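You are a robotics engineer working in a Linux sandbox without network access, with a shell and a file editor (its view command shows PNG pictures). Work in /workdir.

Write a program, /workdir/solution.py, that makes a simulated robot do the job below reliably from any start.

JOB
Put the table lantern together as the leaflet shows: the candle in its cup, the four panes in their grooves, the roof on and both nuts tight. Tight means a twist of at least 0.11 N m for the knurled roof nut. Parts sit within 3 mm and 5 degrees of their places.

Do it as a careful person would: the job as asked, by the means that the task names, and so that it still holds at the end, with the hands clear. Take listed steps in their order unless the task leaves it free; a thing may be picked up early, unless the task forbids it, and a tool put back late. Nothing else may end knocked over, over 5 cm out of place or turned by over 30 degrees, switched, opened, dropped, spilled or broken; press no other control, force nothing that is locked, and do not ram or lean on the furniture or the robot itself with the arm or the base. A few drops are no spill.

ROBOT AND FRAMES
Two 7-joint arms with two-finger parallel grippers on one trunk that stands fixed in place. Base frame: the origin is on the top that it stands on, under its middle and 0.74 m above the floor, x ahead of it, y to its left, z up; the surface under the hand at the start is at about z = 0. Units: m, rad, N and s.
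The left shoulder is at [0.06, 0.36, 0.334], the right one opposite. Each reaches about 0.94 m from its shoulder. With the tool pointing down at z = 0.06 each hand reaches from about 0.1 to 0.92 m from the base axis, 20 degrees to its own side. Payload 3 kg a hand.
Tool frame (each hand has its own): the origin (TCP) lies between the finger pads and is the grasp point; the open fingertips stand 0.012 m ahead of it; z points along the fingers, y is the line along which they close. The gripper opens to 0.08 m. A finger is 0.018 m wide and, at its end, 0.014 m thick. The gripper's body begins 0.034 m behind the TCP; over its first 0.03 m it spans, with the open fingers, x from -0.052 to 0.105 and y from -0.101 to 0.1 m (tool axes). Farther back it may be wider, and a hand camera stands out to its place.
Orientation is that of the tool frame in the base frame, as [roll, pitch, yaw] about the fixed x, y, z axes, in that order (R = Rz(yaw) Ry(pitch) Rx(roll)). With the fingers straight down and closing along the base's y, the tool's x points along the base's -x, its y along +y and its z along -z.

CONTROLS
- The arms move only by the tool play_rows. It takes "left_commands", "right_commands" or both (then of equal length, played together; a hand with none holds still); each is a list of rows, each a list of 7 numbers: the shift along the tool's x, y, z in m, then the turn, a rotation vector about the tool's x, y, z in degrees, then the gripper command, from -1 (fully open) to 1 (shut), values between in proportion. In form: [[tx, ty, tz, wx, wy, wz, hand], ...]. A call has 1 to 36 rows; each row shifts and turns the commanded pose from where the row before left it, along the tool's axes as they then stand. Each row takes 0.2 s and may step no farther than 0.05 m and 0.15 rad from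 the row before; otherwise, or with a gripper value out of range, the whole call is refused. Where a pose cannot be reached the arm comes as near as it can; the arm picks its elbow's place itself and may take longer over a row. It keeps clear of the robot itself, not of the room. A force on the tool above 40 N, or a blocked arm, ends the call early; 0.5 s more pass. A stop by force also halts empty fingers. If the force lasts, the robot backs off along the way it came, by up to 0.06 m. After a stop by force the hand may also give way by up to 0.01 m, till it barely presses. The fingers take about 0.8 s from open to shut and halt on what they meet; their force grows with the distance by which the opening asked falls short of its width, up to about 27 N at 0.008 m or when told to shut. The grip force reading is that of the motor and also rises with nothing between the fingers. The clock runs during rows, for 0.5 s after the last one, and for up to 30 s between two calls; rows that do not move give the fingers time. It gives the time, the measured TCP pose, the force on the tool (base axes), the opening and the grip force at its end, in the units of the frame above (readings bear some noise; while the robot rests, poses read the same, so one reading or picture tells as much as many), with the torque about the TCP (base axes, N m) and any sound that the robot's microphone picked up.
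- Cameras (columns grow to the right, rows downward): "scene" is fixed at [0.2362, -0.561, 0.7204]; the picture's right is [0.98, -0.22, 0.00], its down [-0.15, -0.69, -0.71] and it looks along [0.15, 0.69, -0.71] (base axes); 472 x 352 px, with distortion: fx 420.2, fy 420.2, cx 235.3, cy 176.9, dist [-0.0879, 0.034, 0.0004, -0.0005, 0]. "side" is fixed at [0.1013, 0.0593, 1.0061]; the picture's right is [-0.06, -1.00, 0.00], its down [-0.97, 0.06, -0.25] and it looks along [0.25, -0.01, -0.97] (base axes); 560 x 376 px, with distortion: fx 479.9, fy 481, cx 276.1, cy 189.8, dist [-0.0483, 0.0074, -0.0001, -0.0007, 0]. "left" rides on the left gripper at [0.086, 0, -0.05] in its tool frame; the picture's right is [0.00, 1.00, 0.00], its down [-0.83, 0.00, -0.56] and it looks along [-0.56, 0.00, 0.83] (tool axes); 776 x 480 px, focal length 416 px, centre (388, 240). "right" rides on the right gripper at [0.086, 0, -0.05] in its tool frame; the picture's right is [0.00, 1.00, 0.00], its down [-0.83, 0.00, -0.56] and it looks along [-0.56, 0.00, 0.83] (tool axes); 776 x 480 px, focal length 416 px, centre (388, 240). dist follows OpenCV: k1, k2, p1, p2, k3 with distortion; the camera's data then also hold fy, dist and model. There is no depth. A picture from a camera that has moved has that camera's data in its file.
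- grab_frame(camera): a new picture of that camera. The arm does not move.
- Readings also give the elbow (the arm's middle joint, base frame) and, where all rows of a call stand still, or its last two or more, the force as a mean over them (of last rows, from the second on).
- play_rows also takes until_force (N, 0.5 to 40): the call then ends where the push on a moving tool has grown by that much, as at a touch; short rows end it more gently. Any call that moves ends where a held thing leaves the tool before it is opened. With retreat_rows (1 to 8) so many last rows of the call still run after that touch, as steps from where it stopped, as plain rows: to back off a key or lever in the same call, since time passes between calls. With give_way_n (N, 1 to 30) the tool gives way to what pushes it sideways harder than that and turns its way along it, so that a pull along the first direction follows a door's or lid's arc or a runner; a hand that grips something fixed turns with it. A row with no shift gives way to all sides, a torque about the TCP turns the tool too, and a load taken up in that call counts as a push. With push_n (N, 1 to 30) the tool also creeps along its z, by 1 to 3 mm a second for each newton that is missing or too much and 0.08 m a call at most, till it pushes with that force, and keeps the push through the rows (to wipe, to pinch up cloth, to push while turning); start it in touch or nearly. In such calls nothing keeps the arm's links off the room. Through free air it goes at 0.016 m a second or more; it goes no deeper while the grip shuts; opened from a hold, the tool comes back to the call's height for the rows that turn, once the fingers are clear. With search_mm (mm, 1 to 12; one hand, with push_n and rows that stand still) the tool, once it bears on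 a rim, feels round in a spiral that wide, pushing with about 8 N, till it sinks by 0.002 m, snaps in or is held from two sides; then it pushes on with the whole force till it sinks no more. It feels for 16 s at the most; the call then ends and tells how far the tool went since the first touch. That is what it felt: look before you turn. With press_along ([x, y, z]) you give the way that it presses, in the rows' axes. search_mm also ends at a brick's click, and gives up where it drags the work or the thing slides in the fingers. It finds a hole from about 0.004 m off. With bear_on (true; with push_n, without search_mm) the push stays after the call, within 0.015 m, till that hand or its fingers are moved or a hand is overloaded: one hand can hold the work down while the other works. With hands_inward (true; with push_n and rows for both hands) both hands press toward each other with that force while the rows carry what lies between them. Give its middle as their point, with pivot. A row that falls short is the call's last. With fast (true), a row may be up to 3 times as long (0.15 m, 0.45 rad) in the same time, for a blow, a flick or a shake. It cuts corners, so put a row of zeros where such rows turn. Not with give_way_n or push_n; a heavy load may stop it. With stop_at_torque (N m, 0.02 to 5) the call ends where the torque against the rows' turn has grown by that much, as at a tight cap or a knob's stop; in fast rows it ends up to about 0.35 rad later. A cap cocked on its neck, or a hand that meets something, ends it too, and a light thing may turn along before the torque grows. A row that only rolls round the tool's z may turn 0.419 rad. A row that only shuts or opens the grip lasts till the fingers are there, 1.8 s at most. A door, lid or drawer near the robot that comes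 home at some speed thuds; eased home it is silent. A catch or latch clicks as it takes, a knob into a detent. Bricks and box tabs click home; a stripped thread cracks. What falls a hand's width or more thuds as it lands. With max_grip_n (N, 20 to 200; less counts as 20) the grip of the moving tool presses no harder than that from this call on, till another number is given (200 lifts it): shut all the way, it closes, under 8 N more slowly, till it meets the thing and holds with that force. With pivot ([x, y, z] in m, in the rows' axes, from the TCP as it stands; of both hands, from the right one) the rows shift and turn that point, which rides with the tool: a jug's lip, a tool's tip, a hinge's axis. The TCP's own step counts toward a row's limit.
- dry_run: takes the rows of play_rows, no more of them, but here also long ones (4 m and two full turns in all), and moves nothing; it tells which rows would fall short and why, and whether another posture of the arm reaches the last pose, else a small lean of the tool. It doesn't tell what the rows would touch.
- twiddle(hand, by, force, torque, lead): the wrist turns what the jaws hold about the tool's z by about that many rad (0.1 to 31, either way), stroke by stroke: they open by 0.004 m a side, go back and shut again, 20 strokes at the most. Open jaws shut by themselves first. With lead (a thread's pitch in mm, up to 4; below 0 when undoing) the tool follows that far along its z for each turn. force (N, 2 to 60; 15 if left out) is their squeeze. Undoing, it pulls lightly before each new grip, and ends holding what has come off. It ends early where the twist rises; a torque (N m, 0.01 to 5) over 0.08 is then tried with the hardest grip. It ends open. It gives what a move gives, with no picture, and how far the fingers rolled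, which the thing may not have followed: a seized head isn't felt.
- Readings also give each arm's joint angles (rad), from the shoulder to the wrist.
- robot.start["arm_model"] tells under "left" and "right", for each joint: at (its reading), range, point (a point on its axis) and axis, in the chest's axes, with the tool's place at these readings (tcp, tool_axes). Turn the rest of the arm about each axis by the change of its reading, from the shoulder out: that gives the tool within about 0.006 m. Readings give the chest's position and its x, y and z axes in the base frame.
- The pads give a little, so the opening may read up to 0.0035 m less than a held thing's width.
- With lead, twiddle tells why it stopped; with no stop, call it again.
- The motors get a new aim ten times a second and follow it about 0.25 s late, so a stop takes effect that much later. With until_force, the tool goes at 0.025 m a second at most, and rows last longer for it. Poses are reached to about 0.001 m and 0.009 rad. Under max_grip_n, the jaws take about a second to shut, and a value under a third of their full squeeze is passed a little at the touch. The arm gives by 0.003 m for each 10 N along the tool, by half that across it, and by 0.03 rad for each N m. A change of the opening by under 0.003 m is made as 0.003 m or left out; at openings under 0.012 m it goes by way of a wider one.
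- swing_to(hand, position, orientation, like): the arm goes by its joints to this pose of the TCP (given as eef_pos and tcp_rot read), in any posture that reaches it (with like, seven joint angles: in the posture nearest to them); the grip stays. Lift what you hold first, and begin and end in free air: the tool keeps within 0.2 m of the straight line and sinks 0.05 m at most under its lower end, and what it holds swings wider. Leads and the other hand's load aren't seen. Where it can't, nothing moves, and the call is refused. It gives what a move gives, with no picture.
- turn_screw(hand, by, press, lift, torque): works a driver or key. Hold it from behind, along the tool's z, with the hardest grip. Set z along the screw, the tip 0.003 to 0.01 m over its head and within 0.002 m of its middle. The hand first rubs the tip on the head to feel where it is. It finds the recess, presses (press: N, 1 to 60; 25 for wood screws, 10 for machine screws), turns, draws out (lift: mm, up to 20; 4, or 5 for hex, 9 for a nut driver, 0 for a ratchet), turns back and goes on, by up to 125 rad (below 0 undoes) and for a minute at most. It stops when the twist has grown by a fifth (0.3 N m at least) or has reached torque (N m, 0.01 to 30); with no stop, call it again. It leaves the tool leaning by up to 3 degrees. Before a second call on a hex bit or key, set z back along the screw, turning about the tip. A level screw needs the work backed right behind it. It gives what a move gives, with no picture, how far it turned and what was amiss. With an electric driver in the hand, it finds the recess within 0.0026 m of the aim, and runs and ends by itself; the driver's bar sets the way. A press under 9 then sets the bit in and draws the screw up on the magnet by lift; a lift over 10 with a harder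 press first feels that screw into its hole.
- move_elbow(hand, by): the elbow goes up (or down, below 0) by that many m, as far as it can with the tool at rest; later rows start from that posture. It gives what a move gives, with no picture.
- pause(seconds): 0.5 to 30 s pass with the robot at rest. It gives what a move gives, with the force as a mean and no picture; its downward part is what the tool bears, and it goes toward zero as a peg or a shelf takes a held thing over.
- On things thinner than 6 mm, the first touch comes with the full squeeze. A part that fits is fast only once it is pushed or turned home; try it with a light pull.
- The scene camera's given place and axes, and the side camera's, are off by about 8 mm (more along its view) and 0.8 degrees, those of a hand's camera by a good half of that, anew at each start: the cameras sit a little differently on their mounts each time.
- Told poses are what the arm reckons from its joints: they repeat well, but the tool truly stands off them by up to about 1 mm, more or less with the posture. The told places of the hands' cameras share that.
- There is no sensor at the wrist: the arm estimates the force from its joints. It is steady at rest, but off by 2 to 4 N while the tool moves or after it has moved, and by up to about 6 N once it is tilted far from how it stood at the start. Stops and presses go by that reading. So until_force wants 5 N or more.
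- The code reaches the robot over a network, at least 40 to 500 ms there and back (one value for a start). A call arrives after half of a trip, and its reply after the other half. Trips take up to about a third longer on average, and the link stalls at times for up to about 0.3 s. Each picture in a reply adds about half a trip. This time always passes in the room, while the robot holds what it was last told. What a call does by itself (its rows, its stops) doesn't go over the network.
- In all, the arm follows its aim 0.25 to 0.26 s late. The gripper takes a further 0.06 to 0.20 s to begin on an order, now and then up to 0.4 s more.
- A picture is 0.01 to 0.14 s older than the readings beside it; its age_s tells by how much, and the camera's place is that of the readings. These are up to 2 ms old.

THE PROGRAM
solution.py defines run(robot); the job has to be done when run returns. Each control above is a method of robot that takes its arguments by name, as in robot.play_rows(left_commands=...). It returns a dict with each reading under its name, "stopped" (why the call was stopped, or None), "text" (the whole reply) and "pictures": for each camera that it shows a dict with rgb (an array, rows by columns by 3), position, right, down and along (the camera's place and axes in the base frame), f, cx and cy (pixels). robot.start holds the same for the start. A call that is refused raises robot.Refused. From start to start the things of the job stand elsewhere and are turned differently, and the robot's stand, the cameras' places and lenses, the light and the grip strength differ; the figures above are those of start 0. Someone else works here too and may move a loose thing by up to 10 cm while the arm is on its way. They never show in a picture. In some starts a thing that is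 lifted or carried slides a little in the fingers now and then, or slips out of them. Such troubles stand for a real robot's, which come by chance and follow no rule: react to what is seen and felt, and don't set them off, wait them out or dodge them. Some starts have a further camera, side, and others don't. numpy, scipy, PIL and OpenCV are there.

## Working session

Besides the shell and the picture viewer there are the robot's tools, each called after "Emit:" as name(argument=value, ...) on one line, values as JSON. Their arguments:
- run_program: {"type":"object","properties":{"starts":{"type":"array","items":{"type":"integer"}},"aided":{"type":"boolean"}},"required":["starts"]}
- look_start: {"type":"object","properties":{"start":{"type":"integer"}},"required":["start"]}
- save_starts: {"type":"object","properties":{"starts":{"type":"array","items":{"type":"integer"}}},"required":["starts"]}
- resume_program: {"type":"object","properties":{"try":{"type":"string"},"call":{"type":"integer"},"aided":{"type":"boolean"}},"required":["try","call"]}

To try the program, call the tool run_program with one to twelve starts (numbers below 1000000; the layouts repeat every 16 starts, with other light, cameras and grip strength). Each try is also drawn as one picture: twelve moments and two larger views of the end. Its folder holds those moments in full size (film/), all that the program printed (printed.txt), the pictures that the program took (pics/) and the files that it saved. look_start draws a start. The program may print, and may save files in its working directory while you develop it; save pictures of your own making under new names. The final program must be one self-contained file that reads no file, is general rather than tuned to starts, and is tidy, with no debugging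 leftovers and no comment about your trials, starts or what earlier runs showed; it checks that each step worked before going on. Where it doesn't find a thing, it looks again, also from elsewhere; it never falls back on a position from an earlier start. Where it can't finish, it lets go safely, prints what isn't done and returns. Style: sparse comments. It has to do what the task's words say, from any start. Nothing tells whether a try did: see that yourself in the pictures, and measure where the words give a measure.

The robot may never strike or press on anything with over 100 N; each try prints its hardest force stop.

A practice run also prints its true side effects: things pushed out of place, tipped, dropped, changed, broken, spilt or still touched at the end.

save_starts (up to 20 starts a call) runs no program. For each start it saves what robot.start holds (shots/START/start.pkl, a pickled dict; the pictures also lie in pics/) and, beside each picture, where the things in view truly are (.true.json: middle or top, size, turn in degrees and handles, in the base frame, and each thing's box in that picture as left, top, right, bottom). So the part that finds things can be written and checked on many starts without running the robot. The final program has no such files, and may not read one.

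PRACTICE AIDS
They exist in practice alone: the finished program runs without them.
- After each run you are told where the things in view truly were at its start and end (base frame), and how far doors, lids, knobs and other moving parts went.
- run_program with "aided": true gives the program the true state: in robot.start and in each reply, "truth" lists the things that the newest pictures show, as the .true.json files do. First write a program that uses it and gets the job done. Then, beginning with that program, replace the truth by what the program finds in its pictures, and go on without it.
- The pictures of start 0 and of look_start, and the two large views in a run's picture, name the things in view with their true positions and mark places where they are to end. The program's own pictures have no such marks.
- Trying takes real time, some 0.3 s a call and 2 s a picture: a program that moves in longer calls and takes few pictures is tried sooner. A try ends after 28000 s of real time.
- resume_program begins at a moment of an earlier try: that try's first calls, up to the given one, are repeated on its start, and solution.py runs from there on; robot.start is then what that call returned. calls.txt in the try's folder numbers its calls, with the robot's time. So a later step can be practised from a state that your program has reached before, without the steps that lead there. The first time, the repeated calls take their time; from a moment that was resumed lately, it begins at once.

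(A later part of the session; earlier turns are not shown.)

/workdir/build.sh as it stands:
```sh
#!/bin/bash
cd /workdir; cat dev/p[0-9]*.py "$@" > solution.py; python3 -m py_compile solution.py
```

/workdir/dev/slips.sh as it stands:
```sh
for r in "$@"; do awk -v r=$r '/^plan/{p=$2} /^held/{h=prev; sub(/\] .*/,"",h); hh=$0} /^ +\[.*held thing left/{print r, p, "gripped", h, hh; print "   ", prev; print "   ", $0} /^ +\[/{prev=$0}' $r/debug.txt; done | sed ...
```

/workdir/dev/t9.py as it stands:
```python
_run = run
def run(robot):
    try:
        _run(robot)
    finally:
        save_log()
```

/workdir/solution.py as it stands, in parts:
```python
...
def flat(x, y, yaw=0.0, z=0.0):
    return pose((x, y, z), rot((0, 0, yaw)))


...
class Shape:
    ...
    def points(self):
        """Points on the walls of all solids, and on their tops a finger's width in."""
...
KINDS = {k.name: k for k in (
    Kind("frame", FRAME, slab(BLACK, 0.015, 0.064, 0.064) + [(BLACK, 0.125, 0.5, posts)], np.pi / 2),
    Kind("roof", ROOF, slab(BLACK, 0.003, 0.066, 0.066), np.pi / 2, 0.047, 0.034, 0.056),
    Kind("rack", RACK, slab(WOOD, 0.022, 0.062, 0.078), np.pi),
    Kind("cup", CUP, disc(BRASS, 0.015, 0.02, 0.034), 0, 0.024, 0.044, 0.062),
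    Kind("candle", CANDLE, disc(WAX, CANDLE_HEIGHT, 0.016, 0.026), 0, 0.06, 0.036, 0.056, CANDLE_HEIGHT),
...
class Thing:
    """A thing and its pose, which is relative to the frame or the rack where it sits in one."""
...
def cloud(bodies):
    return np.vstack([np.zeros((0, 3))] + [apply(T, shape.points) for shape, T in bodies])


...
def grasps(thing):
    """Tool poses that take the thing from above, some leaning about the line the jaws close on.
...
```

```bash
cd /workdir && cat dev/p7_work.py dev/p8_run.py
```

```text
# --------------------------------------------------------------------- job

STEPS = (("cup", 1), ("candle", 1), ("pane", 4), ("roof", 1), ("nut", 2))
# Shifts and turns that are tried in turn where a part catches.
NUDGES = [(r * MM * np.cos(a), r * MM * np.sin(a), turn * DEG)
          for r, turn, n in ((0, 0, 2), (1.3, 0, 6), (0, 0.8, 1), (0, -0.8, 1), (2.4, 0, 8))
          for a in np.arange(n) * 2 * np.pi / n]
REGRIP = 8
STROKE, PITCH, RUN_DOWN = np.pi / 4, 0.001, 25
TIGHT = 0.11


class Job(Scene):
    def __init__(self, robot):
        super().__init__(robot)
        self.shunned, self.tight, self.strokes = {hand: [] for hand in HANDS}, [], Counter()
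        self.taken, self.seat, self.attempts = None, None, 0

    def effort(self, hand, tools, opening, without=()):
        """How awkward it is to lower the hand to each of the poses (inf: it can't be done)."""
        chain = self.arms.chain[hand]
        q, cost = chain.solve([*tools, *map(above, tools)])
        cost = cost.reshape(2, -1).sum(0) + 4 * np.abs([tool[2, 0] for tool in tools])
        places = np.unique([tool[:2, 3].round(2) for tool in tools], axis=0)
        bodies = [thing.body for thing in self.things if thing not in without]
        bodies += [(EAVES, roof.T) for roof in self.seated("roof") if roof not in without]
        things, own = (P[norm(P[:, None, :2] - places).min(1) < 0.3] for P in (cloud(bodies), cloud(ROBOT)))
        wrists = chain.forward(q)[1][:, 5]
        for i in np.flatnonzero(np.isfinite(cost)):
            room, own_room = (clearance(tools[i], wrists[i], opening, P) for P in (things, own))
            cost[i] += 3 * (1 - min(room, own_room) / 0.04) ** 3 if room > 0.002 else np.inf
            cost[i] += 3 * (own_room < 0.003)
        for tool, weight, spread in self.shunned[hand]:
            apart = (tools - tool) * (0.7, 0.7, 0.7, 15) / spread
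            cost += weight * np.exp(-(apart ** 2).sum((1, 2)))
        return cost

    @contextmanager
    def trying(self, hand, tool):
        """Where the block fails, poses like this one count as more awkward from then on."""
        try:
            yield
        except Setback:
            self.shunned[hand].append((tool, 2.5, 0.5))
            raise

    def free_seats(self, name):
        return [seat for seat in SEATS[name]
                if all(gap(seat[0], part.local)[0] > 0.02 for part in self.seated(name))]

    def seating(self, hand, kind, holds):
        """Effort of seating a part: per way of holding it, per free seat, per way of facing."""
        seats = self.free_seats(kind.name)
        tools = [self.frame.T @ S @ inv(held) for held in holds for seat in seats for S in seat]
        return self.effort(hand, tools, kind.width + 0.008).reshape(len(holds), len(seats), -1)

    def plan(self, things):
        """The next thing, its seat, a hand and its best grasps, such that the others stay feasible."""
        kind, seats, best = things[0].kind, self.free_seats(things[0].kind.name), {}
        pane = kind.name == "pane"
        for hand, thing in itertools.product(HANDS, things):
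            tools = grasps(thing)
            taking = self.effort(hand, tools, kind.opening, [*things, thing.on] if pane else [thing])
            taking += norm((tools - tools[0])[:, :3, 3] * (60, 60, 150)) + 0.8 * (hand != self.hand)
            holds, which = np.unique([grip_on(thing, tool).round(6) for tool in tools], axis=0, return_inverse=True)
            # What can't go straight to its seat can be set down and taken anew, except a pane.
            seating = np.minimum(self.seating(hand, kind, holds).min(2), np.inf if pane else REGRIP)
            for j, cost in enumerate(taking + seating[which.ravel()].T):
                ranked = [tools[i] for i in np.argsort(cost)[:40] if np.isfinite(cost[i])]
                option = min(cost.min(), 99), thing, seats[j], hand, ranked
                best[thing, j] = min(best.get((thing, j), option), option, key=lambda o: o[0])
        pairings = [[best[pair] for pair in zip(things, order)]
                    for order in itertools.permutations(range(len(seats)))]
        option = min(min(pairings, key=lambda p: sum(o[0] for o in p)), key=lambda o: o[0])
        dbg('plan', kind.name, round(option[0], 2), option[3], *[x for g in option[4][:1] for x in (g[:3, 3] * 1000, round(facing(g) / DEG), round(-np.arcsin(g[2, 0]) / DEG))])
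        return option[1:]

    def rise(self):
        tool = self.arms.aim[self.hand]
        if tool[2, 3] < TRAVEL - 0.01:
            self.arms.move(self.hand, above(tool), step=0.02)

    def hover(self, hand, tool):
        """Bring the hand to the travel height over the pose, with the camera on the spot."""
        upright = down(*tool[:2, 3], TRAVEL, facing(tool))
        backed = tool @ pose((0, 0, (TRAVEL - tool[2, 3]) / tool[2, 2]))
        poses = [tipped(upright, 12 * DEG), upright, backed, above(tool)]
        cost = self.arms.chain[hand].solve(poses)[1] + (0, 0.7, 1, 9)
        with self.trying(hand, tool):
            self.rise()
            self.use(hand, tool)
            self.arms.swing(hand, poses[cost.argmin()])

    def holds(self, kind):
        return abs(self.arms.opening(self.hand) - kind.width + 0.0005) < 0.002

    def sight(self, hand, tool, base):
        """Look at a thing from over the tool pose, or from both sides where the roof would hide it."""
        views, shots = [tool], []
        aslant = self.load and self.load.kind.name == "roof"
        if aslant:
            views = [tool @ pose((0, y, 0)) for y in (-0.2, 0.2)]
            views = [view for view in views if view[0, 3] > 0.22
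                     and np.isfinite(self.arms.chain[hand].solve(above(view))[1][0])]
        for view in views:
            self.hover(hand, view)
            if self.load:
                self.check_grip()
            shots.append(self.watch(base, aslant))
        return shots

    def reachable(self, tools, what):
        """The first of the poses to which the hand can be lowered."""
        for tool in tools:
            if self.arms.reaches(self.hand, above(tool), tool):
                return tool
            dbg('no reach', round(facing(tool) / DEG), round(-np.arcsin(tool[2, 0]) / DEG))
            self.shunned[self.hand].append((tool, 10, 0.06))
        raise Setback(f"the {self.hand} arm doesn't reach the {what} this way")

    def pick(self, name):
        self.find(name)
        thing, self.seat, hand, ranked = self.plan(self.loose(name))
        if not ranked:
            raise Setback(f"no hand can get at the {name}")
        arms, kind, base, offsets = self.arms, thing.kind, thing.on or thing, inv(thing.T) @ ranked
        if name == "roof":
            cost = self.seating(hand, kind, [inv(offsets[0])])[0, 0]
            if cost.min() < REGRIP:
                self.sight(hand, self.frame.T @ self.seat[cost.argmin()] @ offsets[0], self.frame)
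        self.sight(hand, ranked[0], base)
        arms.jaws(hand, kind.opening)
        grasp = self.reachable(thing.T @ offsets, name)
        with self.trying(hand, grasp):
            self.take_hold(thing, grasp)
        self.lift(thing)

    def take_hold(self, thing, grasp):
        arms, hand, base = self.arms, self.hand, thing.on or thing
        arms.go(hand, above(grasp), raised(grasp, 0.12))
        arms.go(hand, raised(grasp, 0.05), step=0.005, until_force=10)
        T, share = fit([arms.look(hand)], *base.body, others=self.hiding(base))
        dbg('near', base.kind.name, (T[:3, 3] - base.T[:3, 3]) * 1000, round(share, 2))
        if share < 0.3:
            raise Setback(f"the {thing.kind.name} isn't under the hand")
        if base is thing:
            grasp, thing.local = T @ inv(thing.T) @ grasp, T
        arms.go(hand, raised(grasp, 0.04), grasp, step=0.005, until_force=10)
        arms.jaws(hand, 0)
        if not self.holds(thing.kind):
            raise Setback(f"the jaws missed the {thing.kind.name}")

    def lift(self, thing):
        """Raise the gripped thing, or put it back where it slides far at once."""
        arms, hand, kind = self.arms, self.hand, thing.kind
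        grasp, held = arms.aim[hand], grip_on(thing, arms.tool(hand))
        if kind.name == "pane":
            shot = arms.look(hand)
            held = inv(shot.tool) @ pane_in_hand(shot, shot.tool @ held, (0.003, 0, 0, 0, 0, 0))
        dbg('held', held[:3, 3] * 1000)
        self.things.remove(thing)
        self.load, self.taken, self.attempts = Thing(kind, held), thing, 0
        arms.go(hand, raised(grasp, 0.03), step=0.01)
        self.regard(arms.look(hand))
        slide = gap(held, self.load.local)[0]
        if slide > 0.006 and self.lower(raised(grasp, slide)):
            self.let_go(thing.local, thing.on)
            raise Setback(f"the {kind.name} has slid in the fingers")
        arms.go(hand, above(grasp))

    def check_grip(self):
        if not self.holds(self.load.kind):
            raise Setback(f"the {self.load.kind.name} has slipped out")

    def regard(self, shot):
        """Check that the load is still held, and follow a slide in the fingers."""
        self.check_grip()
        kind, T = self.load.kind, shot.tool @ self.load.local
        if kind.name == "pane":
            seen = pane_in_hand(shot, T, (0, 0, 0.01, 0, 0, 0), reach=130)
            seen = pane_in_hand(shot, seen, (0.0007, 0, 0.004, 0, 0.06, 0), (0, PANE_HEIGHT))
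        elif kind.name == "roof":
            seen = roof_in_hand(shot, T, self.bodies())
        else:
            seen = slid_down(shot, kind.shape, T)
        dbg('regard', kind.name, (inv(T) @ seen)[:3, 3] * 1000, rotvec(inv(T) @ seen) / DEG)
        if np.greater(gap(T, seen), (0.0015, 2.5 * DEG)).any(): dbg('SLID')
        self.load.local = inv(shot.tool) @ seen

    def lower(self, goal, entry=0.015):
        """Lower the load till it bears; tells whether it got to the goal."""
        arms, hand = self.arms, self.hand
        arms.go(hand, raised(goal, entry + 0.017))
        stages = [(entry - 0.005, 0.0015), (0.007, 0.004)] if entry > 0.025 else []
        for height, step in stages + [(-0.004, 0.0015)]:
            if arms.move(hand, raised(goal, height), step=step, until_force=8):
                break
        self.check_grip()
        dbg('short by', (arms.tool(hand)[:3, 3] - goal[:3, 3]) * 1000)
        return arms.tool(hand)[2, 3] - goal[2, 3] < np.clip(entry / 3, 0.0023, 0.005)

    def release(self, kind):
        arms, hand = self.arms, self.hand
        arms.jaws(hand, kind.width + 0.012)
        arms.go(hand, raised(arms.aim[hand], 0.03), step=0.01)
        arms.go(hand, above(arms.aim[hand]))

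    def let_go(self, local, on=None):
        thing = Thing(self.load.kind, local, on)
        self.things.append(thing)
        self.load = None
        self.release(thing.kind)
        return thing

    def sharpen(self, shot, seat):
        """Refine the frame's pose from nearby; for a nut, by its stud alone."""
        frame, nut = self.frame, self.load.kind.name == "nut"
        mark = flat(*seat[:2, 3]) if nut else np.eye(4)
        T, share = fit([shot], STUD_END if nut else FRAME, frame.T @ mark, (0.002, 0.002, 0, 0, 0, 0.01 * (not nut)),
                       self.hiding(frame, *self.seated("roof")), reach=12 if nut else 8)
        dbg('near frame', (T @ inv(mark) - frame.T)[:3, 3] * 1000, round(share, 2))
        if share > 0.5:
            frame.local = T @ inv(mark)

    def insert(self, base, seat, entry):
        """Put the load into a seat of the frame or the rack, feeling round where it catches."""
        arms, hand, load = self.arms, self.hand, self.load

        def goal():
            return base.T @ seat @ flat(*nudge) @ inv(load.local)

        for nudge in NUDGES:
            if not any(nudge):
                for shot in self.sight(hand, goal(), base):
                    self.regard(shot)
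                self.reachable([goal()], f"{load.kind.name}'s seat")
                arms.go(hand, above(goal()), raised(goal(), entry + 0.018))
            shot = arms.look(hand)
            if base is self.frame:
                self.sharpen(shot, seat)
            self.regard(shot)
            if self.lower(goal(), entry):
                return self.let_go(seat, base)
            arms.look(hand)  # dbg
            arms.go(hand, raised(goal(), entry + 0.018), step=0.02)
        self.shunned[hand].append((goal(), 4, 0.5))
        raise Setback(f"the {load.kind.name} doesn't go into its seat")

    def set_down(self):
        """Put the load back in its slot, or else on a free spot of the table."""
        arms, hand, held, kind = self.arms, self.hand, self.load.local, self.load.kind
        if self.taken.on in self.named("rack"):
            seats = [self.taken.local @ flat(0, 0, a) for a in QUARTERS[::2]]
            cost = arms.chain[hand].solve([self.taken.on.T @ S @ inv(held) for S in seats])[1]
            return self.insert(self.taken.on, seats[cost.argmin()], 0.02)
        points = cloud(self.bodies())[:, :2]
        spots = np.array(list(itertools.product(np.arange(0.16, 0.48, 0.02), np.arange(-0.3, 0.31, 0.02))))
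        room = np.array([norm(points - spot).min() for spot in spots]) - kind.shape.half[0, 0]
        score = np.minimum(room, 0.08) - 0.1 * norm(spots - (0.3, 0))
        places = np.array([flat(*spots[i], a) for i in np.argsort(-score)[:30] for a in QUARTERS])
        # A nut that was taken lying is let go at a tilt, which keeps the camera off the table.
        tilt = 20 * DEG * (kind.name == "nut" and not stands(self.taken.T))
        goals = places @ pose((0, 0, tilt * kind.width / 2), rot((0, tilt, 0))) @ inv(held)
        cost = self.effort(hand, goals, kind.opening) + np.linspace(0, 1, len(goals))
        if np.isinf(cost.min()):
            raise Setback(f"there is no room to set the {kind.name} down")
        place, goal = places[cost.argmin()], goals[cost.argmin()]
        dbg('set down', place[:3, 3] * 1000)
        self.hover(hand, goal)
        self.reachable([goal], "free spot")
        arms.go(hand, above(goal))
        if not self.lower(goal):
            self.shunned[hand].append((goal, 10, 0.5))
            raise Setback(f"the {kind.name} couldn't be set down")
        self.let_go(place)

    def place(self):
        kind = self.load.kind
        seats = self.free_seats(kind.name)
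        cost = self.seating(self.hand, kind, [self.load.local])[0]
        j, k = np.unravel_index((cost + [[2 * (seat is not self.seat)] for seat in seats]).argmin(), cost.shape)
        dbg('seat', kind.name, seats[j][k][:3, 3] * 1000, round(heading(seats[j][k]) / DEG), round(cost[j, k], 2))
        self.attempts += 1
        awkward = cost[j, k] > (14 if kind.name == "pane" else REGRIP) or not stands(self.taken.T)
        if awkward or self.attempts % 3 == 0:
            self.set_down()
        else:
            self.verify(self.insert(self.frame, seats[j][k], ENTRY[kind.name]))

    def verify(self, part):
        shot = self.arms.look(self.hand)
        T, share = fit([shot], *part.body, (0.003, 0.003, 0, 0, 0, 0.03), self.hiding(part))
        dbg('verify', part.kind.name, (inv(part.T) @ T)[:3, 3] * 1000, round(share, 2), len(outline(shot, *part.body, self.hiding(part), 5)['uv']))
        if share < 0.25:
            self.lose(part)

    def lose(self, part):
        self.things.remove(part)
        raise Setback(f"the {part.kind.name} isn't in its seat")

    def turn(self, axis, start, end, speed):
        """Grip the nut at one angle, turn to the other and let go.

        Returns the twist it withstood and its width at both angles. The axis is drawn to where
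        the closed jaws feel the nut.
        """
        arms, hand = self.arms, self.hand

        def feel():
            if not self.holds(KINDS["nut"]):
                raise Setback("the jaws have lost the nut on its stud")
            tool = arms.tool(hand)
            axis[:2, 3] += 0.6 * tool[:2, 1] * (tool[:3, 1] @ (tool - axis)[:3, 3])
            return arms.opening(hand)

        if gap(arms.aim[hand], axis @ flat(0, 0, start))[1] > DEG:
            arms.go(hand, axis @ flat(0, 0, start), turn=0.4)
        arms.jaws(hand, 0)
        first = feel()
        arms.go(hand, axis @ flat(0, 0, end), turn=speed)
        last, loaded = feel(), arms.twist(hand)
        arms.jaws(hand, 0.028)
        dbg('turned', round(loaded - arms.twist(hand), 2), axis[:2, 3] * 1000)
        return loaded - arms.twist(hand), first, last

    def withstands(self, axis):
        """Whether the nut takes the twist asked for, while its knurls force the slipping jaws apart."""
        felt = np.array([self.turn(axis, a * DEG, (a + 9) * DEG, 0.06) for a in range(-27, 27, 9)])
        widths = felt[:, 1:].ravel()
        dbg('twists', felt[:, 0], widths * 1000)
        return felt[:, 0].max() > TIGHT and (widths - np.minimum.accumulate(widths)).max() > 0.00025

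    def tighten(self, nut):
        arms = self.arms
        x, y = nut.local[:2, 3]
        local = down(x, y, POST_TOP + ROOF_PLATE + 0.0168, np.arctan2(-y, -x))
        tools = [self.frame.T @ local @ flat(0, 0, a) for a in np.linspace(-STROKE, STROKE, 5)]
        hand = min(HANDS, key=lambda hand: arms.chain[hand].solve(tools)[1].max() + (hand != self.hand))
        self.sight(hand, tools[2], self.frame)
        arms.jaws(hand, 0.03)
        axis = self.frame.T @ local
        arms.go(hand, above(axis), raised(axis, 0.025))
        sunk = min(self.strokes[nut] / 4 * PITCH, NUT_RISE)
        T, share = fit([arms.look(hand)], NUT, raised(nut.T, -sunk), (0.003, 0.003, 0, 0, 0, 0), self.hiding(nut), 12)
        dbg('near nut', (T - nut.T)[:3, 3] * 1000, round(share, 2))
        if share < 0.15:
            self.lose(nut)
        if share > 0.4:
            axis[:2, 3] = T[:2, 3]
        arms.go(hand, axis, step=0.004, until_force=10)
        for _ in range(RUN_DOWN + 10):
            self.turn(axis, -STROKE, STROKE, 0.3)
            self.strokes[nut] += 1
            if self.strokes[nut] >= RUN_DOWN and self.withstands(axis):
                self.turn(axis, -STROKE, STROKE, 0.3)
                self.tight.append(nut)
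                break
        arms.go(hand, axis, turn=0.4)
        arms.look(hand)  # dbg
        self.release(nut.kind)
        if nut not in self.tight:
            raise Setback("the nut doesn't get tight")

    def retreat(self):
        """Back off to the travel height; what has left the fingers is expected below them."""
        arms, hand, load = self.arms, self.hand, self.load
        tool = arms.aim[hand] = arms.tool(hand)
        arms.look(hand)  # dbg
        if load and not self.holds(load.kind):
            self.load = None
            T = tool @ load.local
            self.things.append(self.taken if norm((T - self.taken.T)[:2, 3]) < 0.03 else
                               Thing(load.kind, flat(*T[:2, 3], heading(T))))
        elif not load and arms.grip[hand] == 1:
            arms.jaws(hand, arms.opening(hand) + 0.014)
        self.rise()

    def step(self, name):
        if name == "nut" and len(self.tight) < len(self.seated("nut")):
            self.tighten(self.seated("nut")[-1])
        elif self.load:
            self.place()
        else:
            self.pick(name)

    def done(self, name):
        return len(self.tight if name == "nut" else self.seated(name))

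    def assemble(self):
        self.survey()
        for name, count in STEPS:
            setbacks = 0
            while self.done(name) < count:
                try:
                    self.step(name)
                except Setback as setback:
                    print(setback)
                    dbg('SETBACK', setback)
                    setbacks += 1
                    self.retreat()
                    if setbacks > 14:
                        raise

    def withdraw(self):
        """Put down what is still held, at the last wherever it touches, and take the hands clear."""
        arms = self.arms
        for attempt in range(5):
            try:
                if self.load and attempt < 3:
                    self.set_down()
                elif self.load:
                    arms.move(self.hand, raised(arms.aim[self.hand], -TRAVEL), step=0.005, until_force=8)
                    self.let_go(arms.tool(self.hand) @ self.load.local)
                for hand in HANDS:
                    self.park(hand)
                return
            except Setback as setback:
                print(setback)
                self.retreat()



def run(robot):
    job = Job(robot)
    try:
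        job.assemble()
    except Setback as setback:
        print(f"Giving up: {setback}.")
        dbg('GAVE UP', setback)
    finally:
        job.withdraw()
    missing = [f"{name} ({count - job.done(name)} of {count})" for name, count in STEPS if job.done(name) < count]
    print(f"Not done: {', '.join(missing)}." if missing else "The lantern is assembled.")
```

```bash
cd /workdir && ./build.sh dev/debug.py dev/t9.py && python3 - <<'E'
import solution as S, numpy as np
print(S.cloud(S.ROBOT).shape)
for k in S.KINDS.values():
    print(k.name, k.shape.points.shape)
for n in ('cup','candle','nut','roof','pane'):
    t=S.Thing(S.KINDS[n],S.flat(.3,0))
    print(n,len(S.grasps(t)))
E
```

```text
(7872, 3)
frame (1264, 3)
roof (560, 3)
rack (240, 3)
cup (192, 3)
candle (216, 3)
pane (384, 3)
nut (48, 3)
leaflet (8320, 3)
cup 648
candle 648
nut 648
roof 648
pane 16
```

Emit:
run_program(starts=[80])

```text
start 80: the program ran to its end; ended at 953 s after 541 calls; force stops 0; side effects: none; picture: runs/047_start80/film.png
truly, at the start (base frame, m): candle cup middle [0.334, 0.145, 0.013], turned -138.0 degrees; lantern candle middle [0.454, 0.104, 0.039], turned 139.0 degrees; amber pane middle [0.341, -0.192, 0.065], turned -88.0 degrees; amber pane middle [0.38, -0.19, 0.065], turned -88.0 degrees; amber pane middle [0.42, -0.188, 0.065], turned -88.0 degrees; amber pane middle [0.464, -0.186, 0.065], turned -88.0 degrees; lantern roof middle [0.329, 0.342, 0.029], turned -148.0 degrees; knurled roof nut middle [0.212, 0.108, 0.007], turned -120.0 degrees; knurled roof nut middle [0.351, 0.067, 0.007], turned 14.0 degrees; pane rack middle [0.402, -0.189, 0.013], turned -88.0 degrees; leaflet middle [0.631, 0.049, 0.133], turned -84.0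 degrees; lantern frame middle [0.345, -0.032, 0.076], turned -85.0 degrees; ashtray middle [0.687, 0.501, 0.018], turned -85.0 degrees
truly, at the end (base frame, m): candle cup middle [0.345, -0.033, 0.031], turned 62.0 degrees; lantern candle middle [0.345, -0.032, 0.061], turned 44.0 degrees; amber pane middle [0.349, -0.084, 0.078], turned 5.0 degrees; amber pane middle [0.34, 0.019, 0.078], turned 5.0 degrees; amber pane middle [0.396, -0.027, 0.078], turned -85.0 degrees; amber pane middle [0.293, -0.038, 0.078], turned -85.0 degrees; lantern roof middle [0.345, -0.032, 0.167], turned -85.0 degrees; knurled roof nut middle [0.286, 0.017, 0.148], turned -141.0 degrees; knurled roof nut middle [0.403, -0.081, 0.148], turned -128.0 degrees
The lantern is assembled.
```

```bash
cd /workdir && python3 dev/sum.py runs/047_start80; sh dev/slips.sh runs/047_start80; cat dev/sum.py; grep -E "^twists|^plan" runs/047_start80/debug.txt
```

```text
== runs/047_start80
 cal 0.91 cal 0.92 lea rac roo can cup nut nut
cup r 2.2 f-15 L0: n(-1.1,-1.2;0.89) nf(0.6,0.3;0.56) sh(-0.1,0.0,-0.2) v0.63
candle l 1.15 f10 L0: n(-0.5,-0.3;0.88) nf(-0.0,0.2;0.75) sh(0.6,-0.3,-0.5) v0.98
pane l 0.57 f-87 L0: n(0.1,-0.5;0.96) nf(0.1,0.1;0.87) sh(0.3,-1.2,-0.1) v0.97
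pane l 0.77 f-88 L0: n(0.2,-0.5;0.96) nf(-0.3,-0.1;0.85) sh(0.2,-0.5,-0.2) v1.0
pane r 1.41 f92 L0: n(0.3,-0.7;0.89) nf(-0.1,0.0;0.94) sh(0.5,1.0,-0.3) v0.8
pane r 0.88 f92 L0: n(1.3,0.0;0.97) nf(0.6,0.3;0.78) sh(-0.8,0.4,-0.9) v0.95
roof r 0.54 f77 L0: n(0.1,-0.2;0.59) nf(0.0,0.0;0.0) sh(-0.1,0.3,0.5) v0.98
nut r 2.0 f0 L0: n(-0.5,1.0;0.89) nf(-0.2,-0.6;1.0) sh(0.3,0.0,1.1) v0.73 n(1.2,-0.4;0.94) tw25(0.19,0.8)
nut l 7.22 f-85 L20: n(0.1,-0.3;0.94) nf(0.7,0.3;0.92) sh(-0.1,-0.1,1.0) v0.98 n(0.0,0.4;0.75) tw26(0.15,0.8)
# one short line per part of a run
import re,sys
for run in sys.argv[1:]:
    print('==',run); line=''; strokes=0
    for l in open(run+'/debug.txt'):
        l=re.sub(r' +',' ',l.strip()).replace('[ ','[').replace(' ]',']')
        v=lambda k=0:[float(x) for x in re.findall(r'\[([^\]]*)\]',l)[k].split()]
        if l.startswith('calibrated'): line+=' cal %.2f'%float(re.search(r'] \S+ (\S+) ',l).group(1))
        if l.startswith('found'): line+=' '+l.split()[1][:3]
        if l.startswith('plan'):
            print(line); w=l.split(); line=f'{w[1]} {w[3][0]} {w[2]} f{w[-2]} L{w[-1]}:'
        if l.startswith('near frame'): line+=' nf(%.1f,%.1f;%s)'%(*v()[:2],l.split()[-1])
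        elif l.startswith('near'): line+=' n(%.1f,%.1f;%s)'%(*v()[:2],l.split()[-1])
        if l.startswith('regard'): last=l
        if l.startswith('SLID'): line+=' SLID'+last.split(' ',2)[2]
        if l.startswith('short'): line+=' sh(%.1f,%.1f,%.1f)'%tuple(v())
        if l.startswith('verify'): line+=' v'+l.split()[-2]
        if l.startswith('track') and float(l.split()[-1])<0.7: line+=f' tr-{l.split()[1]}{l.split()[-1]}'
        if l.startswith('no reach'): line+='x'
        if l.startswith('turned'): strokes+=1
        if l.startswith('twists'): line+=' tw%d(%.2f,%.1f)'%(strokes-6,max(v()),max(v(1))-min(v(1))); strokes=0
        if l.startswith(('SETBACK','GAVE','set down')): line+=' <'+l+'>'
    print(line)
plan cup 2.2 right [335.56 145.31  24.  ] -15 0
plan candle 1.15 left [453.94 103.85  60.  ] 10 0
plan pane 0.57 left [ 460.51 -185.15  112.5 ] -87 0
plan pane 0.77 left [ 342.  -191.3  112.5] -88 0
plan pane 1.41 right [ 421.22 -187.91  112.5 ] 92 0
plan pane 0.88 right [ 381.96 -189.44  112.5 ] 92 0
plan roof 0.54 right [329.04 342.1   47.  ] 77 0
plan nut 2.0 right [212.38 107.53  15.5 ] 0 0
twists [0.06 0.07 0.19 0.03 0.07 0.06] [19.4 19.  19.  18.6 18.6 19.  19.  19.4 19.4 19.  19.  18.6]
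plan nut 7.22 left [351.62  70.58  18.1 ] -85 20
twists [0.15 0.11 0.09 0.04 0.14 0.12] [19.  18.6 18.6 19.  19.  19.4 19.4 19.  19.  18.6 18.6 19.4]
```

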